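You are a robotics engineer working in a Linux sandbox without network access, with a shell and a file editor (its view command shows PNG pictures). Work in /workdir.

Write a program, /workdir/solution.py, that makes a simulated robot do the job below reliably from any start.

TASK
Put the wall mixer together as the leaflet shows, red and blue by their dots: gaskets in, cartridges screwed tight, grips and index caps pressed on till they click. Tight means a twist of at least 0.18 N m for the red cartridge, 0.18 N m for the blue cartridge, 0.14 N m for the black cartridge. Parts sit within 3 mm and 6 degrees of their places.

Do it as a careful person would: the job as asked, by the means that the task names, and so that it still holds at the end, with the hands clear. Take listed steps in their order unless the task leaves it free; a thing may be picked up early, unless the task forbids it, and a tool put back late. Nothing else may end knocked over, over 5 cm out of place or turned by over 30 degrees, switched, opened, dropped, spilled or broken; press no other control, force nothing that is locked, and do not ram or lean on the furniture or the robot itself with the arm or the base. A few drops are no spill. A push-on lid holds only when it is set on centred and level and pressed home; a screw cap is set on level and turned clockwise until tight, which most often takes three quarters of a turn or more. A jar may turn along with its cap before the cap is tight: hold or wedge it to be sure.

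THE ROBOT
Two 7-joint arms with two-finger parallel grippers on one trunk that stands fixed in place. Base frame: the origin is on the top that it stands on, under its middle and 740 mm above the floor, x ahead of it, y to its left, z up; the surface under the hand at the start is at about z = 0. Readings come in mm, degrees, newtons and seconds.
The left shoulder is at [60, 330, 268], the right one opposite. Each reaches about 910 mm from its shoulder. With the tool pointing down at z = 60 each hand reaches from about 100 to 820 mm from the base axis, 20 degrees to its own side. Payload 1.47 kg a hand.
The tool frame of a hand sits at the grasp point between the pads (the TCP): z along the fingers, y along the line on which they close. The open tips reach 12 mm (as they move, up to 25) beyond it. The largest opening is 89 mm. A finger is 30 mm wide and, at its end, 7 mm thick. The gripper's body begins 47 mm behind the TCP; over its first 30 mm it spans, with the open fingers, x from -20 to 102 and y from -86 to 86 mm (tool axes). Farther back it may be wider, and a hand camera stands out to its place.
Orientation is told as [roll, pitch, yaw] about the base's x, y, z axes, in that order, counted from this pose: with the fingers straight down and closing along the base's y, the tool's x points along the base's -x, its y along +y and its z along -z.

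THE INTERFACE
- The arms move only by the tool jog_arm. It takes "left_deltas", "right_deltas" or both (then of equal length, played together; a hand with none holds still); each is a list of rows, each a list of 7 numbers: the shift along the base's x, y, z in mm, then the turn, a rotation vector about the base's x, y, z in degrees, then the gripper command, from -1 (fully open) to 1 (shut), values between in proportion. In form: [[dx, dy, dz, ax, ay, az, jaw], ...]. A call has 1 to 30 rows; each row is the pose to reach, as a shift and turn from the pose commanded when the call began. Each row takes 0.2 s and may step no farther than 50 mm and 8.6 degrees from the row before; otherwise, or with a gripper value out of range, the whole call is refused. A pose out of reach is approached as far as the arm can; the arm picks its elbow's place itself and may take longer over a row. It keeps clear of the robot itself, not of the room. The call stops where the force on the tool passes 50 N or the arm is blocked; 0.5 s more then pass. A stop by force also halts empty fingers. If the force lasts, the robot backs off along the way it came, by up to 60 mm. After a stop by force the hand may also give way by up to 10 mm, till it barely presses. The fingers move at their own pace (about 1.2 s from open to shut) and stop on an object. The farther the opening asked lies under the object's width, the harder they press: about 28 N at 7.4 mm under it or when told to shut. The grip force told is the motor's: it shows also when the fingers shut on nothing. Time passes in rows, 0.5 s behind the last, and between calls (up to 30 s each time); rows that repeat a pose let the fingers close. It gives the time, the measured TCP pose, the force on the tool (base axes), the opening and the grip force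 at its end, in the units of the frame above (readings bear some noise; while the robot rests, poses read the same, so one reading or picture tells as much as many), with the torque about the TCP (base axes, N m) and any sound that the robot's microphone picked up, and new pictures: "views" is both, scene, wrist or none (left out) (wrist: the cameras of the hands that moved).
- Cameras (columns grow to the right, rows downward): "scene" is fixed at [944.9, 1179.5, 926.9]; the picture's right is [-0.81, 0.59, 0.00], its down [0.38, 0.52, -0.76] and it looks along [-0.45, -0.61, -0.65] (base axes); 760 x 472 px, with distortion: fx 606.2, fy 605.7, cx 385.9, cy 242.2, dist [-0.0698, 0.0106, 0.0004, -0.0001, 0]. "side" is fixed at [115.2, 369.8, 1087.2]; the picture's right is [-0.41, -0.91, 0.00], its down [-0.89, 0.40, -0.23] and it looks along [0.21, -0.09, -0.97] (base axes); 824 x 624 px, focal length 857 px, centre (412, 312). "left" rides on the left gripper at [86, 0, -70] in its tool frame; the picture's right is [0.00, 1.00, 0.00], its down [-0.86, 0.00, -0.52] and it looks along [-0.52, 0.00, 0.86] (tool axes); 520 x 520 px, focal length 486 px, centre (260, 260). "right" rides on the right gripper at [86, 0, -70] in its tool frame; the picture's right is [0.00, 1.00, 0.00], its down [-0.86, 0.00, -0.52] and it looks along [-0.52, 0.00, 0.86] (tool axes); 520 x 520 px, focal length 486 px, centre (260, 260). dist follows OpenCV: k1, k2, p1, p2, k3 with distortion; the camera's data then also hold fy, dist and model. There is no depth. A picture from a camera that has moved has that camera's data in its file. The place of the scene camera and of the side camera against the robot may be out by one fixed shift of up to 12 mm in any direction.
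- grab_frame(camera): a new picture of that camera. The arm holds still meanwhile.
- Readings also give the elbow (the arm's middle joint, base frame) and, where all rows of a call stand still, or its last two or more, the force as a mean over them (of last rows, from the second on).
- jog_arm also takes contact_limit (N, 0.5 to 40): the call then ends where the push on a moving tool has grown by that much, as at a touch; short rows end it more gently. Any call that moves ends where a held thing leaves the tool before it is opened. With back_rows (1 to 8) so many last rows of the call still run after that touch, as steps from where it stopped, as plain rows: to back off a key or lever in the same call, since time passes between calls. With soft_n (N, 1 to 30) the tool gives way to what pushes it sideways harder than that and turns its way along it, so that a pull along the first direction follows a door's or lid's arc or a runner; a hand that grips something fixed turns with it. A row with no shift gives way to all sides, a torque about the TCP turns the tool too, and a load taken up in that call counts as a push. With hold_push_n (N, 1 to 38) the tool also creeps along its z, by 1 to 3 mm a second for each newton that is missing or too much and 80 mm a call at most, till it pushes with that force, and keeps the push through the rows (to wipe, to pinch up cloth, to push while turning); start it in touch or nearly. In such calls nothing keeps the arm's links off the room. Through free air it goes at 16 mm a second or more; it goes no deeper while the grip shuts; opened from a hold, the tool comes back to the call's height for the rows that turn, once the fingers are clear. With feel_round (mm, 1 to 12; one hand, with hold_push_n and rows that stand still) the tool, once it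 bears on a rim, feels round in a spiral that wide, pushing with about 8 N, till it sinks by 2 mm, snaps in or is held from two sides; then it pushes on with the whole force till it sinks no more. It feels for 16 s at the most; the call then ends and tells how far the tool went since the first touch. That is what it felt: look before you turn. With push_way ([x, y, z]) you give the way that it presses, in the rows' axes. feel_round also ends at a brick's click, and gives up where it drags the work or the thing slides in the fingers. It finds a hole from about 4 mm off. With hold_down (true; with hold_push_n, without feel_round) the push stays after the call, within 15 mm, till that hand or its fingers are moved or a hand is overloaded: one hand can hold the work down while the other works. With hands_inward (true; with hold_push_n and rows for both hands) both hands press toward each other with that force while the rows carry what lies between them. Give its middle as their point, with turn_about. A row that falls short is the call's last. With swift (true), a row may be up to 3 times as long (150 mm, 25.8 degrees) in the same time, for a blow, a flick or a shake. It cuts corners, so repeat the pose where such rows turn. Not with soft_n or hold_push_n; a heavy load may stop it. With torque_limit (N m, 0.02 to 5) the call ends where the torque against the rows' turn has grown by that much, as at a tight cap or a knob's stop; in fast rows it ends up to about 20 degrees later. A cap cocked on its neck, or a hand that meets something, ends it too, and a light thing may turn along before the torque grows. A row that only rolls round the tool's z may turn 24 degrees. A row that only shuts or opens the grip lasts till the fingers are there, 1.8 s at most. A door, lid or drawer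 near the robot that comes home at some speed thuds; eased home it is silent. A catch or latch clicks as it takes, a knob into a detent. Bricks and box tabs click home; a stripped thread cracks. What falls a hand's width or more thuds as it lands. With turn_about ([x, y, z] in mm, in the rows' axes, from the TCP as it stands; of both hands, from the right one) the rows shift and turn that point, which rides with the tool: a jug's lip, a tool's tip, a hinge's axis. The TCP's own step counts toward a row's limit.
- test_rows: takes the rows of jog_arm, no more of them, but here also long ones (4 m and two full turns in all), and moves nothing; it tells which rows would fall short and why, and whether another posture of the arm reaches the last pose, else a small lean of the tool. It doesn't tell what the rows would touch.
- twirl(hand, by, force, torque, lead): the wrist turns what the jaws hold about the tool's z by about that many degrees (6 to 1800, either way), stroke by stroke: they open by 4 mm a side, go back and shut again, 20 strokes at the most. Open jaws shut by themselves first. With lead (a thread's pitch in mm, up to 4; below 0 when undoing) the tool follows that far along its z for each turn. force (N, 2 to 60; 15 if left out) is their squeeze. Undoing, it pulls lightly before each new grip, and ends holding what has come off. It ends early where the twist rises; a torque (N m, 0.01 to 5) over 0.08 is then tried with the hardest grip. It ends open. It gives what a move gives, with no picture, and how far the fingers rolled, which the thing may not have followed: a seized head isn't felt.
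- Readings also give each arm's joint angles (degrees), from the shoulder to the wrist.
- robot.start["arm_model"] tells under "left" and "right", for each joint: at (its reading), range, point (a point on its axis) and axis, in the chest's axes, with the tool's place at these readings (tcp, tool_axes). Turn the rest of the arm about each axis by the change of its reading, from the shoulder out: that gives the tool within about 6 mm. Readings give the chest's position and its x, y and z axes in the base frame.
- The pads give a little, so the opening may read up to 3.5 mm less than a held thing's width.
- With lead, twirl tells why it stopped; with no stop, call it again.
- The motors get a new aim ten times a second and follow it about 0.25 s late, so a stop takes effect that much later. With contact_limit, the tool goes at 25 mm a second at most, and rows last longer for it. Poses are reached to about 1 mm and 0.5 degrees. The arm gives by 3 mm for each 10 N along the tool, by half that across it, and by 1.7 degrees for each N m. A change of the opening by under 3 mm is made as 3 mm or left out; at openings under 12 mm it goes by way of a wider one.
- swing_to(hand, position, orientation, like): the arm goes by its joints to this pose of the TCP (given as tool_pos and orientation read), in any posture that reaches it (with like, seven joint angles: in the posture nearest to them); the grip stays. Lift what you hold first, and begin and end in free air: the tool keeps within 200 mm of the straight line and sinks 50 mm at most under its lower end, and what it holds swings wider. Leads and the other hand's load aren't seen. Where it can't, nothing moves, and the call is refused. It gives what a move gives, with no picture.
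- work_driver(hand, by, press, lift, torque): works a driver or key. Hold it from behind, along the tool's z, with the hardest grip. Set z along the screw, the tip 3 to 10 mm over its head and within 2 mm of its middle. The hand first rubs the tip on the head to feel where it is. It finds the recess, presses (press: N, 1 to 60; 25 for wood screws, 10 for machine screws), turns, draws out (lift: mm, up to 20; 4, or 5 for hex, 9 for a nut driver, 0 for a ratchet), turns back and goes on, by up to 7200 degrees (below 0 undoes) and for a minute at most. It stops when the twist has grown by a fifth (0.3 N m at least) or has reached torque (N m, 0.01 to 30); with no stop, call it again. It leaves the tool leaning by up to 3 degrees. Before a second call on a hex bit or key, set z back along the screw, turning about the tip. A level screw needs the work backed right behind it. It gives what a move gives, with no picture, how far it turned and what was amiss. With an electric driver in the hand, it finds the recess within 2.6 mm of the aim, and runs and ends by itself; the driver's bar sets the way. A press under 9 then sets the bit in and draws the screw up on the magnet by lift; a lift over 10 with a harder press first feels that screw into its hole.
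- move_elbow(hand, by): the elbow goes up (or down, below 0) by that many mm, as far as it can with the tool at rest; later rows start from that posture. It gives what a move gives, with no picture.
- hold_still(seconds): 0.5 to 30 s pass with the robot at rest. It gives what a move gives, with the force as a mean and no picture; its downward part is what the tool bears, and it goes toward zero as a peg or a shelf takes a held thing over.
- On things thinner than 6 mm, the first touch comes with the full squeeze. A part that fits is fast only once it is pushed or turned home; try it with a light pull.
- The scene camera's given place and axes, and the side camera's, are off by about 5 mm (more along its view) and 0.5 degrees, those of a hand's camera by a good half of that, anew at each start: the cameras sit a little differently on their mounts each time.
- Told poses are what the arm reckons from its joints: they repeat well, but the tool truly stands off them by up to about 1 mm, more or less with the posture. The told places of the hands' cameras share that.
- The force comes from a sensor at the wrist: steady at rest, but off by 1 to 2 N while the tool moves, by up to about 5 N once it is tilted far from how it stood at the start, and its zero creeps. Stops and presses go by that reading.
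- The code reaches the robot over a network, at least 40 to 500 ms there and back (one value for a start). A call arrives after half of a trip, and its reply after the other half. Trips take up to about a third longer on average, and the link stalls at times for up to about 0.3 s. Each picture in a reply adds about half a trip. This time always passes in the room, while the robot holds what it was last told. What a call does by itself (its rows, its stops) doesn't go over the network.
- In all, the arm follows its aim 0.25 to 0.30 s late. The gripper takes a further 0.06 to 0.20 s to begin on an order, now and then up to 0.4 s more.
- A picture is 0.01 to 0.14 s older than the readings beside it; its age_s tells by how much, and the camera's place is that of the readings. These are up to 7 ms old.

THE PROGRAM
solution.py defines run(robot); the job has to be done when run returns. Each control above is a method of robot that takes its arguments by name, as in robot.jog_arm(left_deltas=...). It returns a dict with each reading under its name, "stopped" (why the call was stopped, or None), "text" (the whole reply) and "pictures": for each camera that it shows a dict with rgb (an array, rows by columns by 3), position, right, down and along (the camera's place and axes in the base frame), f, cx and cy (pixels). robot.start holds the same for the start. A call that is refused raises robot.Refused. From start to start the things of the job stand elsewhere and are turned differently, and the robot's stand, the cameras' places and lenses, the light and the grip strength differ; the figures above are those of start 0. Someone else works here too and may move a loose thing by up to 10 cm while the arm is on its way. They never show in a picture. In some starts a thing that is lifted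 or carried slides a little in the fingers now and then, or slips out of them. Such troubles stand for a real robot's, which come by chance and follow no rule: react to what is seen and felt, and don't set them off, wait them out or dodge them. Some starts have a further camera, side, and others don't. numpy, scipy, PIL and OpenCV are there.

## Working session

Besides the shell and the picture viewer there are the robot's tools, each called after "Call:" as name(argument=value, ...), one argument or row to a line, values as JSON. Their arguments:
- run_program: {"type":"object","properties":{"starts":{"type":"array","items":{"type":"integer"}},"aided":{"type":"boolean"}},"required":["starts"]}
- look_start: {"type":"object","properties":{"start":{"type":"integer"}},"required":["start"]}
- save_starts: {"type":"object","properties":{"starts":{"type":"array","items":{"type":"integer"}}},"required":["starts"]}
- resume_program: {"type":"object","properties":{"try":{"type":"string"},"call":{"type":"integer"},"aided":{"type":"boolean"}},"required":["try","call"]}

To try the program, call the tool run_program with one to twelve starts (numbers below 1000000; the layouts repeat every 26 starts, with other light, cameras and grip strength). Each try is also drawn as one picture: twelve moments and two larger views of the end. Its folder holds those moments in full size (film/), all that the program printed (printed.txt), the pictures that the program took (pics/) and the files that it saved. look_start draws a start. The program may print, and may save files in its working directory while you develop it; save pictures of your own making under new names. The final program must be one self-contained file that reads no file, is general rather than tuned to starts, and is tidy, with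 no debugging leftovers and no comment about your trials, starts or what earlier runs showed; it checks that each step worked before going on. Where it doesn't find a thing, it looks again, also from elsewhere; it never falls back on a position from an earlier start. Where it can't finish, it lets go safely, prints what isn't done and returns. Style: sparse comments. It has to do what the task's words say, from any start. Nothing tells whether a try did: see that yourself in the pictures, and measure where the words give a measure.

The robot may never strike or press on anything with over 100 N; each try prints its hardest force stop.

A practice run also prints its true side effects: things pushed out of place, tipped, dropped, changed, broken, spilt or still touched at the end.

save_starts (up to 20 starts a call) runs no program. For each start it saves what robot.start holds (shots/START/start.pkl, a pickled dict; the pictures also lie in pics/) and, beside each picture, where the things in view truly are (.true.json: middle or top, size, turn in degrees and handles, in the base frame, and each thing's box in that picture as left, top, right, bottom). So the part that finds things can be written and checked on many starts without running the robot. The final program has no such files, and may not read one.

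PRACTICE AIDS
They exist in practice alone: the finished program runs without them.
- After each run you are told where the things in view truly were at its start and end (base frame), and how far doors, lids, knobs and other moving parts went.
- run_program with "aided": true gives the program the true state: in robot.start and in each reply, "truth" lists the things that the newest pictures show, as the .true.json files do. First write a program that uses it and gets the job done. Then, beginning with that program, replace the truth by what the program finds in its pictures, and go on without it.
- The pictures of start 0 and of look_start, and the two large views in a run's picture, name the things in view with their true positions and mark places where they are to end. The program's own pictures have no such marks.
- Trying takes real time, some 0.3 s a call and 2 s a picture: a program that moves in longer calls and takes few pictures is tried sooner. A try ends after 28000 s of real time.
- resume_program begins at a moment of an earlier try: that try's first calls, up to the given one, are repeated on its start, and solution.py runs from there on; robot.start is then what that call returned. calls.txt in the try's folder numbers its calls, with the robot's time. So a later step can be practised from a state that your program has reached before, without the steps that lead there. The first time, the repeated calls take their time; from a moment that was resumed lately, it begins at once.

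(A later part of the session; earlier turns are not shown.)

```bash
cd /workdir && cat src/d_motion.py src/e_picture.py
```

```text
# Motion

Stance = collections.namedtuple("Stance", "hand q p R index cost")
# Starting postures for the search: elbow up, with the wrist plain, sideways or folded over.
SEEDS = np.array([[0, 15, 0, 120, 0, 45, 0], [90, -40, -70, 160, -80, 35, 20], [-90, -40, 70, 160, 80, 35, -20],
                  [-70, -20, 55, 150, -155, -40, 165], [70, -20, -55, 150, 155, -40, -165]], float)


def opposite(hand):
    return HANDS[hand == HANDS[0]]


def padded(shape, by):
    return shape + [0, 0, 0, by]


def ball_gap(a, a_radii, b, b_radii):
    squares = (a * a).sum(-1)[:, :, None] + (b * b).sum(-1)[:, None] - 2 * a @ b.transpose(0, 2, 1)
    return (np.sqrt(np.maximum(squares, 0)) - a_radii[:, None] - b_radii).min((1, 2))


def strain(arm, Q):
    """How awkward each posture is."""
    limits = np.maximum(25 - np.minimum(Q - arm.low, arm.high - Q), 0).sum(1)
    return (0.4 * limits + 0.1 * np.abs(Q[:, 2]) + 0.05 * np.abs(Q[:, 4]) + 0.5 * np.maximum(12 - np.abs(Q[:, 5]), 0)
            + 0.5 * np.maximum(50 - Q[:, 3], 0))


def shortest_way(start, goal, nodes, free):
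    """The nodes that lead to the goal in few and short legs; a leg is tested only when its turn comes."""
    queue, left = [(0, 0, (start,))], {start, goal, *nodes}
    while queue:
        _, cost, way = heapq.heappop(queue)
        if way[-1] in left and (len(way) == 1 or free(*way[-2:])):
            if way[-1] == goal:
                return way[1:] or way
            left.remove(way[-1])
            for node in left:
                farther = cost + 150 + math.dist(way[-1], node)
                heapq.heappush(queue, (farther + 150 * (node != goal) + math.dist(node, goal), farther, (*way, node)))
    return None


class Rig:
    """The robot with its newest readings and commanded poses; plans and makes moves."""

    def __init__(self, robot):
        self.robot, self.now = robot, dict(robot.start)
        chest = np.array(self.now["chest position"]), np.array(self.now["chest axes"])
        self.arms = {hand: Arm(self.now["arm_model"][hand], *chest) for hand in HANDS}
        self.space = Space(self.arms.values())
        self.aim = {hand: self.pose(hand) for hand in HANDS}
        self.opening = {hand: self.width(hand) for hand in HANDS}
        self.load = {hand: np.zeros((0, 4)) for hand in HANDS}
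        self.trail = {hand: [] for hand in HANDS}
        self.rest, self.clicks = {}, 0

    def pose(self, hand):
        R = Rotation.from_euler("xyz", self.now[hand + "_orientation"], degrees=True).as_matrix()
        return np.array(self.now[hand + "_tool_pos"], float), R @ DOWN

    def joints(self, hand):
        return np.array(self.now[hand + "_joint angles"], float)

    def width(self, hand):
        return self.now[hand + "_grip_width"]

    def squeeze(self, hand):
        return self.now[hand + "_gripper_force"]

    def shape(self, hand):
        return np.vstack([hand_balls(self.width(hand)), self.load[hand]])

    def call(self, control, **arguments):
        reply = getattr(self.robot, control)(**arguments)
        self.now.update(reply)
        sounds = " ".join(line for line in reply["text"].splitlines() if line.startswith("heard"))
        self.clicks += "snap" in sounds or "click" in sounds
        return reply

    def clearance(self, hand, Q, shape, skip=(), parked=True):
        """Least free room round the arm in each posture; the other arm counts as parked if it can be."""
        centres, radii, link = self.arms[hand].balls(Q, shape)
        moving, outer = link >= 3, np.r_[np.zeros(np.sum(link < 7), bool), shape[:, 2] > -120]
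        gaps = self.space.gaps(centres[:, moving], (radii + 6 * np.minimum(7 - link, 2))[moving], skip).min(1)
        for near, far, slack in ((link >= 6, link <= 3, 28), (link == 7, link == 4, 12), (link == 5, link <= 2, 8),
                                 (outer, link == 5, 8)):
            gaps = np.minimum(gaps, ball_gap(centres[:, near], radii[near], centres[:, far], radii[far]) - slack)
        other = opposite(hand)
        q = self.rest[other].q if parked and other in self.rest else self.joints(other)
        theirs, sizes, _ = self.arms[other].balls(q[None], self.shape(other))
        return np.minimum(gaps, ball_gap(centres[:, moving], radii[moving], theirs, sizes) - 20)

    def postures(self, hand, P, R, cost, shape, skip=(), ends=(), count=60):
        """Free postures for the best of the tool poses P, R, cheapest first.

        Each of ends holds further places, one for each pose, that a straight move has to reach.
        """
        arm, stages = self.arms[hand], [P, *ends]
        centres = np.concatenate([shape[:, :3] @ R.transpose(0, 2, 1) + p[:, None] for p in stages], 1)
        radii = np.tile(shape[:, 3], len(stages))
        free = self.space.gaps(centres, radii, skip).min(1) > 0
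        reach = np.max([norm(p - 247 * R[:, :, 2] - arm.shoulder) for p in stages], 0)
        order = [i for i in np.argsort(cost) if free[i] and reach[i] < 725 and cost[i] < np.inf]
        for first in range(0, len(order), count):
            index = np.repeat(order[first:first + count], len(SEEDS) + 1)
            Q, good = self.seeds(hand, P[index], R[index]), True
            price = cost[index]
            for k, p in reversed(list(enumerate(stages))):
                before = Q
                Q, reached = arm.solve(p[index], R[index], Q, 40 if k == len(ends) else 12)
                good = good & reached & ((k == len(ends)) | (np.abs(Q - before).max(1) < 50))
                index, Q, price, good = index[good], Q[good], price[good], good[good]
                if not len(Q):
                    break
                gaps = self.clearance(hand, Q, shape, skip)
                good = (gaps > 0) & (Q[:, 3] > 32) & (Q[:, 3] < 173)
                price = price + (strain(arm, Q) + 0.5 * np.maximum(15 - gaps, 0)) / len(stages)
            price = price + (0.25 if len(self.load[hand]) else 0.04) * np.abs(Q - self.joints(hand)).max(1)
            for j in np.argsort(price):
                if good[j]:
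                    yield Stance(hand, Q[j], P[index[j]], R[index[j]], index[j], price[j])

    def seeds(self, hand, P, R):
        arm, Q = self.arms[hand], np.resize(np.vstack([np.zeros(7), SEEDS]), (len(P), 7))
        bearing = heading(P - 247 * R[:, :, 2] - arm.shoulder)
        Q[:, 0] += bearing
        Q[:, 6] = wrap(Q[:, 6] + bearing - heading(R[:, :, 1]) - 90)
        Q[:, 0::2] *= arm.sense
        Q[::len(SEEDS) + 1] = self.joints(hand)
        return np.clip(Q, arm.low + 6, arm.high - 6)

    def passable(self, hand, a, b, skip):
        arm = self.arms[hand]
        Q = np.linspace(a, b, int(np.abs(b - a).max() / 2.5) + 3)
        p, _ = arm.tool(arm.links(Q))
        gaps = self.clearance(hand, Q, self.shape(hand), skip, parked=False)
        need = np.minimum(0.12 * np.minimum(norm(p - p[0]), norm(p - p[-1])), 15)
        return bool((gaps >= need + np.linspace(min(gaps[0], 0), 0, len(Q)) - 1).all())

    def above(self, hand, q):
        """Postures that lead from q into the open."""
        arm = self.arms[hand]
        (p,), (R,) = arm.tool(arm.links(q[None]))
        out = at_height(p - arm.shoulder, 0)
        inward = unit(out) * (np.clip(norm(out), 300, 520) - norm(out))
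        P = np.array([p + 90 * Z + inward / 3, at_height(p + inward, max(p[2], 370))])
        Q, good = arm.solve(P, R, np.tile(q, (2, 1)))
        return list(Q[good])

    def route(self, hand, goal, skip):
        """Postures to pass through on a free way to the goal, if need be back the way the arm came."""
        start, arm = self.joints(hand), self.arms[hand]
        middle = (start + goal) / 2
        tucked = [np.r_[j1, j2, 0, j4, middle[4], j6, middle[6]] for j1 in (middle[0], start[0], goal[0])
                  for j2, j4, j6 in ((-20, 105, 90), (-10, 75, 60), (10, 80, 90))]
        usual = self.above(hand, start) + self.above(hand, goal) + list(np.clip(tucked, arm.low + 6, arm.high - 6))
        raised = [np.r_[j1, j2, 0, j4, q[4:]] for j1 in (start[0], goal[0]) for q in (start, goal)
                  for j2, j4 in ((-70, 150), (-60, 110), (-25, 110))]
        free = functools.cache(lambda a, b: self.passable(hand, np.array(a), np.array(b), skip))
        for nodes in (np.array(usual), np.array(usual + raised + self.trail[hand][-12:])):
            nodes = nodes[self.clearance(hand, nodes, self.shape(hand), skip, False) > 5]
            way = shortest_way(tuple(start), tuple(goal), map(tuple, nodes), free)
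            if way:
                return list(np.array(way))
        return None

    def travel(self, stance, skip=()):
        way = self.route(stance.hand, stance.q, skip)
        return (way is not None and all(self.swing(stance.hand, q) for q in way[:-1])
                and self.swing(stance.hand, way[-1], (stance.p, stance.R)))

    def go_first(self, stances, skip=()):
        """Takes a hand to the first stance that it can get to, once the other arm has made room."""
        for stance in itertools.islice(stances, 6):
            self.park(opposite(stance.hand))
            if self.travel(stance, skip):
                return stance
        return None

    def low_path(self, stance):
        """Tool poses in short steps that lead to the stance, no higher than the things on the way call for."""
        (p, R), shape = self.aim[stance.hand], self.shape(stance.hand)
        spin, lifts = rotvec(stance.R @ R.T), np.arange(0, 240, 6)
        share = np.linspace(0, 1, int(max(norm(stance.p - p) / 10, norm(spin) / 6)) + 2)
        P = np.linspace(*(at_height(end, min(p[2], stance.p[2])) for end in (p, stance.p)), len(share))
        centres = shape[:, :3] @ (turn(spin, share) @ R).transpose(0, 2, 1) + P[:, None]
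        blocked = self.space.gaps(centres[:, None] + lifts[:, None, None] * Z, shape[:, 3]).min(2) < 8
        need = maximum_filter(((lifts + 6) * blocked).max(1), 3)
        P = np.vstack([p, P + need[:, None] * Z, stance.p])
        P[:, 2] = np.minimum(np.maximum.accumulate(P[:, 2]), np.maximum.accumulate(P[::-1, 2])[::-1])
        path = np.c_[P, np.r_[0, share, 1]]
        rows = np.r_[0, np.cumsum(np.maximum(norm(np.diff(P, axis=0)) / 15, np.diff(path[:, 3]) * norm(spin) / 6))]
        path = np.array([np.interp(np.linspace(0, rows[-1], int(rows[-1]) + 2)[1:], rows, column) for column in path.T])
        return path[:3].T, turn(spin, path[3]) @ R

    def glide(self, stance):
        """Goes slowly along the low path if the arm can follow it; tells whether it got there."""
        hand, (P, R) = stance.hand, self.low_path(stance)
        Q = [self.joints(hand)]
        for pose in zip(P, R):
            (q,), (reached,) = self.arms[hand].solve(*pose, [Q[-1]], 8)
            if not reached or np.abs(q - Q[-1]).max() > 20:
                return False
            Q.append(q)
        gaps = self.clearance(hand, np.array(Q), self.shape(hand), parked=False)
        if np.abs(Q[-1] - stance.q).max() > 70 or gaps.min() < min(gaps[0], gaps[-1], 0) - 1:
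            return False
        for first in range(0, len(P), 30):
            self.follow(hand, P[first:first + 30], R[first:first + 30])
            if norm(self.pose(hand)[0] - P[:first + 30][-1]) > 3:
                return False
        return True

    def carry_to(self, stances):
        low, high = itertools.tee(itertools.islice(stances, 10))
        return next(filter(self.glide, low), None) or self.go_first(high)

    def park(self, hand):
        rest = self.rest.get(hand)
        if rest and np.abs(self.joints(hand) - rest.q).max() > 3 and self.travel(rest):
            self.rest[hand] = rest._replace(q=self.joints(hand))

    def choose_rest(self, hand, busy):
        """Picks a folded stance for this arm that keeps it far from the busy points."""
        arm, options = self.arms[hand], grid(np.arange(-120, 121, 20), [200, 300], [460, 560])
        P = turn(Z, options[:, 0]) @ X * options[:, 1:2] + at_height(arm.shoulder, 0) + options[:, 2:] * Z
        stances = self.postures(hand, P, pointing(options[:, 0] + 180), np.zeros(len(P)), padded(hand_balls(OPEN), 30))

        def nuisance(stance):
            (centres,), _, link = arm.balls(stance.q[None], BODY_BALLS)
            return stance.cost - 0.2 * norm(centres[link >= 3, None] - busy).min()

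        self.rest.pop(hand, None)
        for stance in sorted(stances, key=nuisance)[:8]:
            if self.route(hand, stance.q, ()):
                self.rest[hand] = stance
                break

    def fence_in(self, points, mixer=None):
        """Keeps the arms over the table, since walls may stand round it; the side before the spout is open."""
        yaws = np.arange(0, 90, 0.5) if mixer is None else mixer.yaw + np.arange(-15, 15, 0.5)
        R = min(turn(Z, yaws), key=lambda r: np.prod(np.ptp(points @ r, axis=0)[:2]))
        normals = np.array([Y, X, -X, -Y])[:4 if mixer is None else 3] @ R.T
        shoulders = np.array([arm.shoulder for arm in self.arms.values()])
        self.space.fence = normals, np.maximum((points @ normals.T).max(0) - 25, (shoulders @ normals.T).max(0) + 200)

    def swing(self, hand, q, pose=None, splits=5):
        """Goes to this posture, in legs short enough for the joints to move evenly; tells whether it got there."""
        arm = self.arms[hand]
        Q = np.linspace(self.joints(hand), q, 21)
        P, axes = arm.tool(arm.links(Q))
        p, R = pose or (P[-1], axes[-1])
        bow, sag = norm(P - np.linspace(P[0], p, len(P))).max(), min(P[0, 2], p[2]) - P[:, 2].min()
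        if not splits or (bow < 170 and sag < 35):
            orientation = Rotation.from_matrix(R @ DOWN).as_euler("xyz", degrees=True).tolist()
            try:
                reply = self.call("swing_to", hand=hand, position=p.tolist(), orientation=orientation, like=q.tolist())
            except self.robot.Refused:
                if not splits or np.abs(q - Q[0]).max() < 12:
                    return False
            else:
                self.trail[hand].append(q)
                self.arrive(hand, reply, p, R)
                if reply["stopped"]:
                    raise Failed(reply["stopped"])
                return True
        return self.swing(hand, Q[10], None, splits - 1) and self.swing(hand, q, pose, splits - 1)

    def arrive(self, hand, reply, p, R):
        here = self.pose(hand)
        self.aim[hand] = here if reply["stopped"] or norm(here[0] - p) > 2 else (p, R)
        if "left the tool" in (reply["stopped"] or ""):
            raise Slipped()

    def follow(self, hand, P, R, **options):
        p0, R0 = self.aim[hand]
        jaw = np.full(len(P), np.clip(1 - 2 * self.opening[hand] / OPEN, -1, 1))
        reply = self.call("jog_arm", **{hand + "_deltas": np.c_[P - p0, rotvec(R @ R0.T), jaw].tolist()}, **options)
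        self.arrive(hand, reply, P[-1], R[-1])
        return reply

    def jog(self, hand, p=None, R=None, step=40.0, rows=1, **options):
        """Moves the tool along a straight line; tells whether it ended at a touch."""
        p0, R0 = self.aim[hand]
        p, spin = p0 if p is None else p, np.zeros(3) if R is None else rotvec(R @ R0.T)
        rows = int(min(30, max(rows, np.ceil(norm(p - p0) / step), np.ceil(norm(spin) / 7))))
        share = np.arange(1, rows + 1) / rows
        reply = self.follow(hand, p0 + np.outer(share, p - p0), turn(spin, share) @ R0, **options)
        if "on the row's line" in (reply["stopped"] or ""):
            way = unit(p - p0)
            self.aim[hand] = p0 + way * ((self.pose(hand)[0] - p0) @ way), turn(spin, 1) @ R0
        return bool(reply["stopped"])

    def jaws(self, hand, opening):
        self.opening[hand] = opening
        return self.jog(hand)



# Pictures

PLAIN, RED, BLUE, BRASS, FIBRE, BRIGHT, BLACK, DARK, HOLLOW, WOOD, TINT = range(11)


def ramp(values, low, high):
    return np.clip((values - low) / (high - low), 0, 1)


def table_colour(tones):
    """The commonest brown, leaving out the yellower ones of the floor and the block."""
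    brown = np.float32([0.28, 0.34, 4.3])
    for span in (0.15, 0.1, 0.08, 0.06, 0.06):
        near = tones[(np.abs(tones - brown) < [span, 1.3 * span, 0.6]).all(1)]
        if len(near) > 200:
            yellow = near[:, 1] - near[:, 0]
            brown = np.median(near[yellow < np.percentile(yellow, 15) + 0.11], 0)
    return brown


def classify(tone):
    """How well each pixel fits each kind of surface."""
    u, v, light = tone.transpose(2, 0, 1)
    red = ramp(u - 0.3 * v, 0.36, 0.56)
    blue = ramp(v, -0.34, -0.52)
    brass = ramp(v - 0.8 * u, 0.22, 0.4)
    fibre = ramp(u - 0.5 * v, 0.13, 0.22) * ramp(u, 0.7, 0.5)
    grey = ramp(u, -0.07, -0.14) * (1 - blue)
    plain = 1 - np.max([red, blue, brass, fibre, grey], 0)
    wood = ramp(v - 1.3 * u, 0.03, 0.1) * ramp(light, -0.1, 0.15) * plain
    tint = np.maximum(ramp(u - 0.3 * v, 0.12, 0.3), ramp(v, -0.26, -0.42))
    dark = ramp(light, -0.1, -0.5)
    return np.dstack([plain, red, blue, brass, fibre, grey * ramp(light, -0.3, 0.1), grey * ramp(light, 0.4, 0),
                      dark, np.maximum(grey, dark), wood, tint])


def edge_field(image, faint):
    """The direction of the edges as doubled angles; faint edges count less."""
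    dx, dy = [cv2.Sobel(np.float32(image), -1, *order, scale=1 / 8) for order in ((1, 0), (0, 1))]
    field = np.dstack([(dx * dx - dy * dy).sum(2), (2 * dx * dy).sum(2)])
    return field / (norm(field)[..., None] + faint ** 2)


class Picture:
    """A picture with its camera's geometry; colours are told as log ratios to the table's colour."""

    def __init__(self, data, mount=np.zeros(6)):
        self.told = (np.array(data["position"], float),
                     Rotation.from_matrix(np.array([data["right"], data["down"], data["along"]]).T).as_matrix())
        self.focal = np.array([data["f"], data.get("fy", data["f"])])
        self.middle = np.array([data["cx"], data["cy"]]) - 0.5
        self.k1, self.k2 = data.get("dist", (0, 0))[:2]
        self.remount(mount)
        self.rgb = cv2.GaussianBlur(np.asarray(data["rgb"], np.float32), (0, 0), 0.8)
        self.shown, self.robot, self.cluttered = np.ones(self.rgb.shape[:2], np.uint8), [], False
        r, g, b = np.log(self.rgb + 4).transpose(2, 0, 1)
        tone = np.dstack([r - g, g - b, (r + g + b) / 3])
        self.tone = tone - table_colour(tone[::4, ::4].reshape(-1, 3))
        self.classes = classify(self.tone)

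    def remount(self, mount):
        p, R = self.told
        self.p, self.R = p + R @ mount[:3], R @ Rotation.from_rotvec(mount[3:], degrees=True).as_matrix()
        return self

    def stretch(self, n):
        r2 = np.minimum((n * n).sum(-1, keepdims=True), 2)
        return 1 + self.k1 * r2 + self.k2 * r2 * r2

    def project(self, points):
        q = (points - self.p) @ self.R
        n = q[..., :2] / np.maximum(q[..., 2:], 1)
        return n * self.stretch(n) * self.focal + self.middle

    def rays(self, pixels):
        n = bent = (pixels - self.middle) / self.focal
        for _ in range(4):
            n = bent / self.stretch(n)
        return unit(np.concatenate([n, np.ones(n.shape[:-1] + (1,))], -1) @ self.R.T)

    def on_level(self, pixels, z):
        rays = self.rays(pixels)
        return self.p + rays * (z - self.p[2]) / np.minimum(rays[..., 2:], -1e-3)

    def scale(self, point):
        """Pixels to the millimetre at this point."""
        return self.focal[0] / np.maximum((point - self.p) @ self.R[:, 2], 1)

    def read(self, image, points, outside=0.0):
        """The image's values where these points show."""
        u, v = np.moveaxis(np.rint(self.project(points)).astype(int), -1, 0)
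        rows, columns = self.shown.shape
        i, j = np.clip(v, 0, rows - 1), np.clip(u, 0, columns - 1)
        shows = (i == v) & (j == u) & (self.shown[i, j] > 0)
        return np.where(shows[..., None] if image.ndim == 3 else shows, image[i, j], outside)

    def edges(self, points, tangents, reach, sides=None):
        """Seeks edges across an outline, between the surfaces at its two sides; gives pixels, normals and merits."""
        pixels = self.project(points)
        normals = unit(self.project(points + 0.2 * tangents) - pixels) @ [[0, 1], [-1, 0]]
        steps, each = np.arange(-int(2 * reach) - 4, int(2 * reach) + 5) / 2, np.arange(len(points))
        line = np.float32(pixels[:, None] + steps[:, None] * normals[:, None])
        rgb = cv2.remap(self.rgb, line, None, cv2.INTER_LINEAR, borderMode=cv2.BORDER_REPLICATE)
        slope = norm(rgb[:, 5:-1] - rgb[:, 1:-5])
        before, here, after = slope[:, :-2], slope[:, 1:-1], slope[:, 2:]
        merit = np.sqrt(here / (norm(rgb[:, 4:-4]) + 25)) * (here >= before) * (here >= after)
        shown = cv2.remap(self.shown, line, None, cv2.INTER_NEAREST)
        merit *= shown[:, 8:] * shown[:, :-8] * self.read(self.shown, points)[:, None]
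        if sides is not None:
            u, v = np.clip(np.rint(line).astype(int), 0, np.array(self.shown.shape[::-1]) - 1).transpose(2, 0, 1)
            leaning = self.classes[v, u, sides[1][:, None]] - self.classes[v, u, sides[0][:, None]]
            merit *= np.clip(leaning[:, 8:] - leaning[:, :-8], 0.05, 1)
        best = each, np.argmax(merit * (1 - 0.4 * (steps[4:-4] / reach) ** 2), 1)
        shifts = steps[4:-4] + 0.25 * np.clip((before - after) / np.minimum(before - 2 * here + after, -1e-6), -1, 1)
        return pixels + shifts[best][:, None] * normals, normals, merit[best]

    def without(self, solids=(), cluttered=False):
        """This picture with the robot and the solids blanked out; cluttered if not just table lies behind the parts."""
        picture = copy.copy(self)
        picture.shown, picture.cluttered = np.ones_like(self.shown), cluttered
        hulls = [(grid(*np.outer(half + 1, [-1, 1]))[:, None] + radius * ring(12)).reshape(-1, 3) @ R.T + centre
                 for centre, R, half, radius, _ in solids]
        for corners in self.robot + hulls:
            cloud = np.linspace(corners[:, None], corners[::len(corners) // 9 + 1], 12).reshape(-1, 3)
            cloud = cloud[(cloud - self.p) @ self.R[:, 2] > 10]
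            if len(cloud):
                cv2.fillConvexPoly(picture.shown, cv2.convexHull(np.int32(self.project(cloud))), 0)
        return picture

    def table(self):
        u, v, light = cv2.GaussianBlur(self.tone, (0, 0), 1.2).transpose(2, 0, 1)
        return (np.abs(u) < 0.09) & (np.abs(v - 1.3 * u) < 0.09) & (np.abs(light + 0.15) < 0.6) & (self.shown > 0)

    def table_points(self):
        """Points on the rim of the table's surface as far as it shows."""
        mask = np.uint8(cv2.blur(np.float32(self.table()), (7, 7)) > 0.7)
        mask = cv2.morphologyEx(mask, cv2.MORPH_OPEN, np.ones((9, 9)))
        rims = [c[:, 0] for c in cv2.findContours(mask, cv2.RETR_EXTERNAL, cv2.CHAIN_APPROX_SIMPLE)[0]
                if cv2.contourArea(c) > 1500]
        patches = [self.on_level(rim, 0) for rim in rims]
        return np.vstack([np.zeros((0, 3))] + [p for p in patches if norm(p - [400, 0, 0]).min() < 600])

    def spots(self, surface, diameter, z, least=0.15):
        """Places at height z where a patch of this surface, or else of anything but table, stands out."""
        size = max(3, int(diameter * self.scale(self.on_level(self.middle, z)))) // 2 * 2 + 1
        share = np.float32(self.classes[..., surface] if surface else ~self.table()) * self.shown
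        contrast = cv2.blur(share, (size, size)) - cv2.blur(share, (2 * size + 1, 2 * size + 1))
        contrast = cv2.GaussianBlur(contrast, (0, 0), size / 6)
        rows, columns = np.nonzero((contrast == maximum_filter(contrast, size)) & (contrast > least))
        return self.on_level(np.c_[columns, rows][np.argsort(-contrast[rows, columns])[:10]], z)


def picture_of(rig, camera, data, mount=np.zeros(6)):
    """Makes a Picture that knows where the robot stood."""
    picture = Picture(data, mount)
    sphere = unit(grid([-1, 0, 1], [-1, 0, 1], [-1, 0, 1]))
    for hand in HANDS:
        width, (p, R) = rig.width(hand), rig.pose(hand)
        (centres,), radii, link = rig.arms[hand].balls(rig.joints(hand)[None], hand_balls(width))
        apart = (link < 6) | (hand != camera)
        picture.robot += [centre + (radius + 9) * sphere for centre, radius in zip(centres[apart], radii[apart])]
        for side in (-1, 1) if hand == camera else ():
            for finger in (grid([-16, 16], [-0.7, 8], [-50, 1]), grid([-10, 10], [0, 16], [-50, -9])):
                picture.robot.append((finger + [0, width / 2, tip(width)]) * [1, side, 1] @ R.T + p)
    return picture
```

```bash
cd /workdir && cat src/f_mixer.py src/f_parts.py src/f_things.py src/g_look.py
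```

```text
# The mixer

PLATE_TOP = 15.0
DOTS = np.array([[-78, -43.5, PLATE_TOP], [78, -43.5, PLATE_TOP]])
SCREWS = grid([-128, 128], [-51.5, 51.5], [PLATE_TOP])
SEAT_X = {"red": -78.0, "black": 0.0, "blue": 78.0}


class Place:
    """Where a thing stands on the table."""

    def __init__(self, x, y, yaw):
        self.p, self.yaw, self.R = np.array([x, y, 0.0]), yaw, turn(Z, yaw)

    def at(self, points):
        return np.asarray(points, float) @ self.R.T + self.p

    def covers(self, point, half):
        return bool((np.abs((point - self.p) @ self.R)[:2] < half).all())


class Mixer(Place):
    """The mixer's plate, with the spout along -y; sense is 1 where the blue dot lies towards +x, else -1."""

    def __init__(self, x, y, yaw, sense=1):
        super().__init__(x, y, yaw)
        self.sense = sense

    def seat(self, colour, z):
        return self.at([self.sense * SEAT_X[colour], 8.5, z])

    def solids(self):
        pipes = [([-102, 8.5, 58], [102, 8.5, 58], 19), ([0, 54, 58], [0, -45, 58], 12),
                 ([0, -40, 59], [0, -78, 78], 12), ([0, -70, 77], [0, -111, 77], 13)]
        pipes += [([x, 8.5, low], [x, 8.5, high], radius) for x in SEAT_X.values()
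                  for low, high, radius in ((15 if x else 40, 88, 21), (88, 96, 16), (15, 24, 31)) if x or high > 24]
        plate = box(self.at([0, 0, 7.5]), self.R, [278, 125, PLATE_TOP], 2)
        pipes = [(self.at(a), self.at(b), radius) for a, b, radius in pipes]
        return [plate] + [cylinder(a, unit(b - a), radius, norm(b - a), 2) for a, b, radius in pipes]


def find_mixer(picture):
    """The plate by its red and blue dot, or None."""
    dots = [picture.spots(paint, 16, PLATE_TOP) for paint in (RED, BLUE)]
    white = picture.classes[..., BRIGHT]
    front = grid([-115, -100, -56, -40, 40, 56, 100, 115], [-56, -45, -34], [PLATE_TOP])
    beyond = grid([-110, -80, -50, 50, 80, 110], [-85], [PLATE_TOP])
    best, found = 0.45, None
    for red, blue, sense in itertools.product(*dots, (1, -1)):
        if abs(norm(blue - red) - 156) < 9:
            yaw = heading(sense * (blue - red))
            mixer = Mixer(*((red + blue) / 2 - turn(Z, yaw) @ DOTS.mean(0))[:2], yaw, sense)
            score = picture.read(white, mixer.at(front), 0.5).mean() - picture.read(white, mixer.at(beyond), 0.3).mean()
            if score > best:
                best, found = score, mixer
    return found


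def find_mark(picture, guess, radius, reach):
    """The pixel of a dot or screw on the plate near the guessed place, or None."""
    spokes, light = ring(24), picture.tone[..., 2]
    places = guess + grid(*[np.arange(-reach, reach + 0.1, 0.7)] * 2, [0])
    step = (picture.read(light, places[:, None] + (radius + 1.6) * spokes, -9)
            - picture.read(light, places[:, None] + (radius - 1.2) * spokes, 9))
    score = np.percentile(step, 15, axis=1) + 0.2 * step.mean(1)
    if score.max() < 0.15:
        return None
    place = places[np.argmax(score)]
    for _ in range(3):
        pixels, _, strength = picture.edges(place + radius * spokes, np.cross(Z, spokes), 2.5)
        off = ((picture.on_level(pixels, guess[2]) - place) * spokes).sum(1) - radius
        terms = np.c_[spokes[:, :2], np.ones(len(spokes))]
        fit = least_squares(lambda x: (terms @ x - off) * (strength > 0), np.zeros(3), loss="cauchy", f_scale=0.15)
        place = place + at_height(fit.x, 0)
    good = np.mean((np.abs(fit.fun) < 0.35) & (strength > 0)) > 0.8 and abs(fit.x[2]) < 0.6
    return picture.project(place) if good else None


def calibrate(pictures, mixer, doubt):
    """Refines the hand camera's mount, and the mixer's place within about doubt mm, on the dots and screws.

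    Also tells by how many mm the camera's place is left uncertain.
    """
    def moved(x):
        return Mixer(*(mixer.p[:2] + x[6:8]), mixer.yaw + x[8], mixer.sense)

    def misses(x):
        errors = [picture.remount(x[:6]).project(moved(x).at(point)) - pixel for picture, point, pixel in seen]
        return np.r_[np.ravel(errors) / 0.4, x / [3, 3, 4, 0.5, 0.5, 0.5, doubt, doubt, doubt / 4]]

    marks, x = [(point, 8.9) for point in DOTS] + [(point, 3.9) for point in SCREWS], np.zeros(9)
    for reach in (28, 7, 2.1):
        seen = [(picture, point, find_mark(picture, moved(x).at(point), radius, reach))
                for picture in [p.remount(x[:6]).without() for p in pictures] for point, radius in marks]
        seen = [s for s in seen if s[2] is not None]
        fit = least_squares(misses, x, loss="soft_l1")
        x = fit.x
    return x[:6], moved(x), np.sqrt(np.linalg.inv(fit.jac.T @ fit.jac).diagonal()[:3].max())


# Parts

CHROME, GLOSS, PAINT = (BRIGHT, PLAIN), (BLACK, DARK), None
# Outlines from the foot up: height, radius and the surface that leads there. A surface that mirrors
# looks different where it shows the ceiling and where it shows the table.
OUTLINES = {
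    "gasket": [(0, 12.5, FIBRE), (0, 15.8, FIBRE), (4, 15.8, FIBRE), (4, 12.5, FIBRE), (0, 12.5, FIBRE)],
    "cartridge": [(0, 0, BRASS), (0, 6.8, BRASS), (2, 8.8, BRASS), (14, 8.8, BRASS), (14, 15, BRASS), (16, 15, BRASS),
                  (27.2, 13.6, BRASS), (27.2, 8.9, BRASS), (39, 8.9, PAINT), (40, 8, PAINT), (40, 3.9, PAINT),
                  (51.8, 3.8, BRASS), (52, 0, BRASS)],
    "sleeve": [(0, 0, HOLLOW), (0, 18, HOLLOW), (0, 20.4, CHROME), (29, 19.6, CHROME), (31, 9.8, CHROME),
               (31, 0, DARK)],
    "grip": [(0, 0, DARK), (0, 4, DARK), (0, 22.5, CHROME), (6, 22.5, TINT), (22, 21.9, CHROME), (24, 6.1, CHROME),
             (30, 6.1, BRIGHT), (30, 0, BRIGHT)],
    "diverter grip": [(0, 0, GLOSS), (0, 17, GLOSS), (26.5, 16.5, GLOSS), (28, 0, GLOSS)],
    "cap": [(0, 0, PAINT), (0, 10.5, PAINT), (8, 10.5, PAINT), (10, 9, PAINT), (10.5, 0, PAINT)],
}
PAINTS = {"red": RED, "blue": BLUE, "black": BLACK, "": PLAIN}
# Height and radius of the hole that tells the two ends of a part apart.
BORES = {"sleeve": (31, 9.8), "diverter grip": (0, 4), "cap": (0, 6.5)}
LYING = turn(Z, np.arange(0, 360, 20)) @ turn(Y, 100) @ Z
RESTING = np.vstack([Z, -Z, ring(18)])
TUMBLED = np.vstack([RESTING] + [turn(Z, np.arange(0, 360, step)) @ turn(Y, 90 + side * slope) @ Z
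                                 for slope, step in ((22, 24), (45, 30), (68, 60)) for side in (-1, 1)])
GUESSED, SEEN, EXAMINED = range(3)
Sighting = collections.namedtuple("Sighting", "score centre axis")


class Part:
    """A round part: its look, and where its centre and axis are thought to be."""

    def __init__(self, form, colour=""):
        self.form, self.colour, self.name = form, colour, f"{colour} {form}".strip()
        heights, self.radii = np.array([row[:2] for row in OUTLINES[form]], float).T
        self.length, self.radius = heights.max(), self.radii.max()
        self.heights = heights - self.length / 2 + 0.01 * np.arange(len(heights))
        self.surfaces = np.array([np.broadcast_to(PAINTS[colour] if row[2] is PAINT else row[2], 2)
                                  for row in OUTLINES[form][1:]])
        self.surface = {"gasket": FIBRE, "cartridge": BRASS, "sleeve": BRIGHT, "grip": BRIGHT}.get(form, PAINTS[colour])
        self.centre, self.axis, self.redness = None, Z, 0.0
        self.trust, self.fitted = GUESSED, None
        self.missed, self.former_places = [], []

    def foot(self):
        return self.centre - self.axis * self.length / 2

    def upright(self):
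        return bool(self.axis[2] > 0.995)

    def solids(self):
        pieces = [(0, self.length, self.radius)]
        if self.form == "cartridge":
            pieces = [(0, 14, 9), (14, 28, 15), (28, 40, 9), (40, 52, 4)]
        return [cylinder(self.foot() + low * self.axis, self.axis, r, high - low, 1.5) for low, high, r in pieces]

    def depth_below(self, axis):
        """How far the part reaches below its centre."""
        return np.max(self.radii * norm(axis[..., None, :2]) - self.heights * axis[..., 2:], -1)

    def resting(self, centre, axis):
        """The pose that the part takes on the table when it is let go in this one."""
        axes = unit(axis + np.outer(np.arange(-0.2, 0.21, 0.02), Z))
        axis = Z if axis[2] > 0.995 else axes[self.depth_below(axes).argmin()]
        return at_height(centre, self.depth_below(axis)), axis

    def shows(self, picture, centre):
        return picture.read(picture.shown, centre + self.radius * ring(12)).mean() > 0.55

    def cast(self, centre, axis, eye, targets):
        """The surfaces that the eye sees along its rays through the targets, and how far behind these they lie."""
        frame, h, r = frame_along(axis), self.heights[:, None], self.radii[:, None]
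        o, d = (targets - centre) @ frame, unit(targets - eye) @ frame
        rise = np.diff(h, axis=0)
        slope = np.diff(r, axis=0) / rise
        ro, rd = r[:-1] + slope * (o[:, 2] - h[:-1]), slope * d[:, 2]
        a, b, c = [(i[:, :2] * j[:, :2]).sum(1) - k for i, j, k in ((d, d, rd * rd), (o, d, ro * rd), (o, o, ro * ro))]
        with np.errstate(invalid="ignore", divide="ignore"):
            t = (np.multiply.outer([-1, 1], np.sqrt(b * b - a * c)) - b) / a
            t = np.where(np.abs((o[:, 2] + t * d[:, 2] - h[:-1]) / rise - 0.5) <= 0.5, t, 999).min(0)
        piece, depth = t.argmin(0), t.min(0)
        normal = unit(np.c_[unit((o + depth[:, None] * d)[:, :2]), -slope[piece]])
        downward = (d - 2 * normal * (d * normal).sum(1, keepdims=True)) @ frame[2] < 0.1
        return np.where(depth < 999, self.surfaces[piece, 1 * downward], PLAIN), depth

    def outline(self, centre, axis, picture):
        """Points on the edges that show, with their tangents and the surfaces at their two sides."""
        eye = picture.p
        spokes, side = ring(48) @ frame_along(axis).T, unit(np.cross(axis, centre - eye))
        points = [centre + h * axis + r * spokes[::1 if r > 9.5 else 2] for h, r in zip(self.heights, self.radii) if r]
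        tangents = [np.cross(axis, rim - centre) for rim in points]
        for i in np.flatnonzero(np.diff(self.heights) > 5):
            h = np.arange(self.heights[i] + 1.5, self.heights[i + 1] - 1, 1.5)[:, None]
            r = np.interp(h, self.heights[i:i + 2], self.radii[i:i + 2])
            points += [centre + h * axis + r * side, centre + h * axis - r * side]
            tangents.append(np.tile(axis, (2 * len(h), 1)))
        points, tangents = np.vstack(points), unit(np.vstack(tangents))
        across = np.cross(unit(points - eye), tangents)
        (first, a), (second, b) = [self.cast(centre, axis, eye, points + s * unit(across)) for s in (-0.15, 0.15)]
        contrast = (first != second) | picture.cluttered & (np.abs(a - b) > 99)
        keep = contrast & (np.minimum(a, b) > -3) & (norm(across) > 0.3)
        return points[keep], tangents[keep], None if picture.cluttered else (first[keep], second[keep])

    def match(self, picture, guess, axes, reach, level=None):
        """The best Sighting near the guess with one of these axes, resting on the level if one is given."""
        view = frame_along(unit(guess - picture.p))
        half = int(np.hypot(self.heights, self.radii).max()) + 6

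        def plane(n):
            return guess + grid(*[np.arange(-n, n + 1)] * 2, [0]).reshape(2 * n + 1, -1, 3) @ view.T

        shown, classes, rgb = [np.float32(picture.read(image, plane(half + reach)))
                               for image in (picture.shown, picture.classes, picture.rgb)]
        field = edge_field(np.log(rgb + 4), 0.06) * cv2.erode(shown, np.ones((3, 3)))[..., None]

        def share(image, template, least):
            size = norm(np.atleast_3d(template))
            seen = np.maximum(cv2.matchTemplate(shown, size, cv2.TM_CCORR), least * size.sum() + 1e-3)
            return np.clip(cv2.matchTemplate(image, template, cv2.TM_CCORR) / seen, 0.01, 1)

        best = Sighting(0.0, guess, axes[0])
        for axis in axes:
            labels, depth = [values.reshape(2 * half + 1, -1)
                             for values in self.cast(guess, axis, picture.p, plane(half).reshape(-1, 3))]
            masks = {label: np.float32(labels == label) for label in np.unique(labels) if label != PLAIN}
            if picture.cluttered:
                score = share(field, edge_field(np.dstack([depth < 999, labels > 0, *masks.values()]), 0.5), 0.7)
            else:
                away = cv2.distanceTransform(np.uint8(labels == PLAIN), cv2.DIST_L2, 3)
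                score = share(classes[..., PLAIN], np.float32((away > 1) & (away < 5)), 0.5)
            for label, mask in masks.items():
                weight = min(1, mask.sum() / 150, 1 - picture.cluttered / 2)
                score = score * share(classes[..., label], mask, 0.6) ** weight
            i, j = np.unravel_index(np.argmax(score), score.shape)
            if score[i, j] > best.score:
                centre = guess + view @ [i - reach, j - reach, 0]
                if level is not None:
                    centre = picture.on_level(picture.project(centre), level + self.depth_below(axis))
                best = Sighting(float(score[i, j]), centre, axis)
        return best

    def resemblance(self, pictures, sighting):
        return np.mean([self.match(picture, sighting.centre, [sighting.axis], 2).score for picture in pictures])

    def fit(self, pictures, pose_of, spread):
        """Fits the edges of the part, posed by pose_of(x); the score is the share of them that is found."""
        x = np.zeros(len(spread))
        for reach in (3, 2, 1.2, 1.2):
            centre, axis = pose_of(x)
            found = []
            for picture in pictures:
                points, tangents, sides = self.outline(centre, axis, picture)
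                scale, shown = picture.scale(centre), picture.read(picture.shown, points) > 0
                pixels, normals, merit = picture.edges(points, tangents, max(1.5, reach * scale), sides)
                found.append((picture, points[shown] - centre, pixels[shown], normals[shown] / scale, merit[shown]))
            weight = ramp(np.concatenate([f[4] for f in found]), 0.03, 0.2)

            def misses(x):
                moved, leaning = pose_of(x)
                R = Rotation.from_rotvec(np.cross(axis, leaning)).as_matrix()
                return np.concatenate([((picture.project(moved + points @ R.T) - pixels) * normals).sum(1)
                                       for picture, points, pixels, normals, _ in found])

            x = least_squares(lambda x: np.r_[weight * misses(x), 0.3 * x / spread], x,
                              loss="cauchy", f_scale=reach / 4).x
        agree = (np.abs(misses(x)) < max(0.6, 1.1 / scale)) & (weight > 0.3)
        return Sighting(float(agree.sum() / max(len(weight), 20)), *pose_of(x))

    def fit_resting(self, pictures, sighting, level):
        """Fits the part as it stands or lies on this level."""
        lying = abs(sighting.axis[2]) < 0.999

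        def pose_of(x):
            axis = sighting.axis
            if lying:
                axis = turn(Z, x[2]) @ turn(unit(np.cross(Z, axis)), x[3]) @ axis
            return at_height(sighting.centre[:2] + x[:2], level + self.depth_below(axis)), axis

        return self.fit(pictures, pose_of, np.array([20, 20, 40, 10][:4 if lying else 2]))

    def fit_freely(self, pictures, sighting):
        frame = frame_along(sighting.axis)
        return self.fit(pictures, lambda x: (sighting.centre + x[:3], unit(frame @ [x[3], x[4], 57])),
                        np.array([20, 20, 4, 15, 15]))

    def bore_evidence(self, pictures, centre, axis):
        """Above zero where the bore shows at the end that this axis puts it, below zero where it is missing."""
        height, radius = BORES[self.form]
        middle, spokes = centre + (height - self.length / 2) * axis, ring(32) @ frame_along(axis).T
        points, total, chance = middle + radius * spokes, 0.0, 0.58 + 0.15 * abs(axis[2])
        for picture in pictures:
            facing = unit(middle - centre) @ unit(picture.p - middle)
            if facing > 0.25 and picture.read(picture.shown, points).mean() > 0.8:
                u, v = unit(picture.project(points + np.cross(axis, spokes)) - picture.project(points)).T
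                shifts = grid(*[np.arange(-2, 2.1, 0.4)] * 2, [0]) @ picture.R.T
                edges = edge_field(np.log(picture.rgb + 4), 0.1 / picture.scale(middle))
                field = picture.read(edges, points + shifts[:, None])
                total += facing * ((field * np.c_[v * v - u * u, -2 * u * v]).sum(2).mean(1).max() - chance)
        return total

    def right_end_up(self, pictures, centre, axis):
        if self.form in BORES:
            return max((axis, -axis), key=lambda way: self.bore_evidence(pictures, centre, way))
        return -axis if self.form == "gasket" and axis[2] < 0 else axis

    def make_out(self, pictures, guess):
        """The best Sighting in any pose near the guess, from several close pictures."""
        def likeness(sighting):
            usual = self.form != "cap" or not 0.2 < abs(sighting.axis[2]) < 0.98
            return (1 if usual else 0.8) * self.resemblance(pictures, sighting)

        def crossing(axis):
            matches = [self.match(picture, guess, [axis], 16) for picture in pictures]
            planes = [(m.score * frame_along(unit(m.centre - p.p))[:, :2].T, m.centre)
                      for m, p in zip(matches, pictures)]
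            planes.append((0.03 * Z[None], guess))
            normals, offsets = np.vstack([n for n, _ in planes]), np.concatenate([n @ p for n, p in planes])
            return Sighting(sum(m.score for m in matches), np.linalg.lstsq(normals, offsets, None)[0], axis)

        tries = [crossing(axis) for axis in TUMBLED]
        tries = tries[:2] + sorted(sorted(tries[2:], key=lambda s: s.score)[-24:], key=likeness)[-5:]
        fits = [self.fit_freely(pictures, self.fit_freely(pictures, s)) for s in tries]
        return max((s._replace(score=s.score * likeness(s)) for s in fits), key=lambda s: s.score)

    def settle(self, pictures, sighting, level):
        """Refines the sighting, if it fits a part that rests on this level."""
        axis = np.sign(sighting.axis[2]) * Z if norm(sighting.axis[:2]) * self.radius < 1.9 else sighting.axis
        if -7 < sighting.centre[2] - self.depth_below(axis) - level < 3.5:
            return self.fit_resting(pictures, sighting._replace(axis=axis), level)
        return sighting

    def band_redness(self, picture):
        """Above zero where the grip's band shows red, below zero where it shows blue."""
        points = self.foot() + 3 * self.axis + self.radius * ring(36) @ frame_along(self.axis).T
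        classes = picture.read(picture.classes, points[self.cast(self.centre, self.axis, picture.p, points)[0] == TINT])
        return float(np.sum(classes[:, RED] - classes[:, BLUE]))

    def spots(self, picture, surface=None):
        return picture.spots(surface, 1.85 * self.radius, min(15, self.length / 2), 0.1)

    def sightings(self, pictures, block):
        """Where the pictures show such a part, standing or lying."""
        found = []
        for picture in pictures:
            tries = [(spot, axes, 14, 0.0) for spot in self.spots(picture, self.surface)
                     for axes in ([Z], LYING)[:1 + (self.form == "cartridge")]]
            holders = {"gasket": PEGS, "cartridge": HOLES}.get(self.form, ()) if block else ()
            tries += [(block.at(p) + self.length / 2 * Z, [Z], 5, p[2]) for p in holders]
            for guess, axes, reach, level in tries:
                if not self.shows(picture, guess) or (block and not level and block.covers(guess, [85, 49])):
                    continue
                first = self.match(picture, guess, axes, reach, level)
                new = all(norm(first.centre - s.centre) > 5 or first.axis @ s.axis < 0.9 for s in found)
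                if new and first.score > 0.2:
                    views = [p for p in pictures if p is picture or self.shows(p, first.centre)]
                    fitted = self.fit_resting(views, first, level)
                    found.append(fitted._replace(score=self.resemblance(views, fitted) * fitted.score))
        return found


# The leaflet and the block

SLOPE = turn(X, 60.5)
HOLES, PEGS = grid([-60, 0, 60], [29], [6]), grid([-35, 35], [-26], [18])


def border(half_x, half_y):
    along = np.linspace(-0.9, 0.9, 8)
    return np.vstack([grid(half_x * along, [-half_y, half_y], [0]), grid([-half_x, half_x], half_y * along, [0])])


def fit_flat(pictures, surface, pattern, guesses, steps):
    """Places a thing so that the surface shows at the inner points of pattern(step) and not at the outer ones."""
    def score(poses, step):
        inner, outer = [points @ turn(Z, poses[:, 2]).transpose(0, 2, 1) + (poses * [1, 1, 0])[:, None]
                        for points in pattern(step)]
        return sum(picture.read(picture.classes[..., surface], inner, 0.4).mean(1) - 0.4
                   - picture.read(picture.classes[..., surface], outer).mean(1) for picture in pictures)

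    poses = guesses
    for step in steps:
        scores = np.concatenate([score(poses[first:first + 1000], step) for first in range(0, len(poses), 1000)])
        best = poses[np.argmax(scores)]
        poses = best + grid(*[np.linspace(-1, 1, 7)] * 3) * step * [1, 1, 70 / norm(pattern(0)[1][:, :2]).max()]
    return Place(*best) if scores.max() > 0.12 else None


def find_leaflet(pictures, mixer):
    def pattern(step):
        inner = np.vstack([border(210 - step, 152 - step), border(120, 90)])
        return [points @ SLOPE.T + [0, -21, 132] for points in (inner, border(210 + step, 152 + step))]

    around = grid(np.arange(-240, 241, 30), np.arange(150, 421, 30), np.arange(-40, 41, 8))
    guesses = np.c_[mixer.at(around)[:, :2], mixer.yaw + around[:, 2]]
    return fit_flat(pictures, BRIGHT, pattern, guesses, (30, 15, 6, 3))


def leaflet_solids(place, margin):
    """The sheet, its ribs and its foot; the margin is wider above the height where a part may come to lie."""
    return [box(place.at([0, -21, 132]), place.R @ SLOPE, [420, 304, 6], margin),
            box(place.at([0, 45, 90]), place.R, [300, 100, 180], margin + 9),
            box(place.p, place.R, [420, 193, 6], margin),
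            box(place.at([0, 2, 173]), place.R @ SLOPE, [410, 210, 6], margin + 9)]


def find_block(pictures):
    def pattern(step):
        holes = (HOLES + 15 * Z)[:, None]
        inner = [border(89 - step, 24 - step) + [0, 29, 21], border(89 - step, 22 - step) + [0, -31, 6],
                 *(holes + (10 + step) * ring(10))]
        outer = [border(93 + step, 57 + step) + 10 * Z, *(holes + max(10 - step, 2) * ring(10))]
        return np.vstack(inner), np.vstack(outer)

    spots = np.vstack([picture.spots(WOOD, 110, 15, 0.12)[:2] for picture in pictures]) * [1, 1, 0]
    guesses = (spots[:, None] + grid(*[np.arange(-48, 49, 12)] * 2, np.arange(0, 360, 10))).reshape(-1, 3)
    return fit_flat(pictures, WOOD, pattern, guesses, (8, 6, 3, 1.5, 1.5)) if len(spots) else None


def block_solids(place):
    return [box(place.at([0, 0, 3]), place.R, [180, 108, 6], 1.5),
            box(place.at([0, 29, 10.5]), place.R, [180, 50, 21], 1.5),
            *(cylinder(place.at(peg * [1, 1, 0]), Z, 14, 22, 1) for peg in PEGS)]


# Looking round

class Eyes:
    """Aims the hand cameras and keeps what is known of their mounts."""

    def __init__(self, rig):
        self.rig, self.mount = rig, {hand: np.zeros(6) for hand in HANDS}
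        p, R = rig.pose(HANDS[0])
        place, axes = Picture(rig.now["pictures"][HANDS[0]]).told
        self.place, self.along = (place - p) @ R, axes[:, 2] @ R

    def snap(self, camera):
        data = self.rig.robot.grab_frame(camera=camera)["pictures"][camera]
        return picture_of(self.rig, camera, data, self.mount.get(camera, np.zeros(6)))

    def in_sight(self, stance, point, skip):
        line = np.linspace(point, stance.p + stance.R @ self.place, 14)[2:-4]
        (centres,), radii, link = self.rig.arms[stance.hand].balls(stance.q[None], BODY_BALLS)
        columns = [np.c_[b[:, :3] + arm.shoulder, b[:, 3]] for arm in self.rig.arms.values() for b in LINK_BALLS[:2]]
        balls = np.vstack([np.c_[centres, radii][link < 6], *columns])
        return (ball_gap(line[None], np.full(len(line), 15), balls[None, :, :3], balls[:, 3])[0] > 0
                and self.rig.space.distance(line, skip).min() > 0)

    def look(self, hands, point, distance, tilt=0, yaw=None, skip=()):
        """Takes a picture of the point from about this distance, tilt and side."""
        rig = self.rig
        options = grid(np.arange(0, 360, 20), [-30, -15, 0, 15, 31, 45, 60], distance * np.array([1, 1.3]))
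        R = pointing(options[:, 0], options[:, 1])
        P = point - R @ self.place - R @ self.along * options[:, 2:]
        cost = 0.5 * np.abs(options[:, 1] - tilt) + 40 * (options[:, 2] / distance - 1)
        if yaw is not None:
            cost = cost + 0.5 * np.abs(wrap(options[:, 0] - yaw))
        for hand in hands:
            stances = rig.postures(hand, P, R, cost, padded(rig.shape(hand), 12))
            if rig.go_first(stance for stance in stances if self.in_sight(stance, point, skip)):
                return self.snap(hand)
        return None
```

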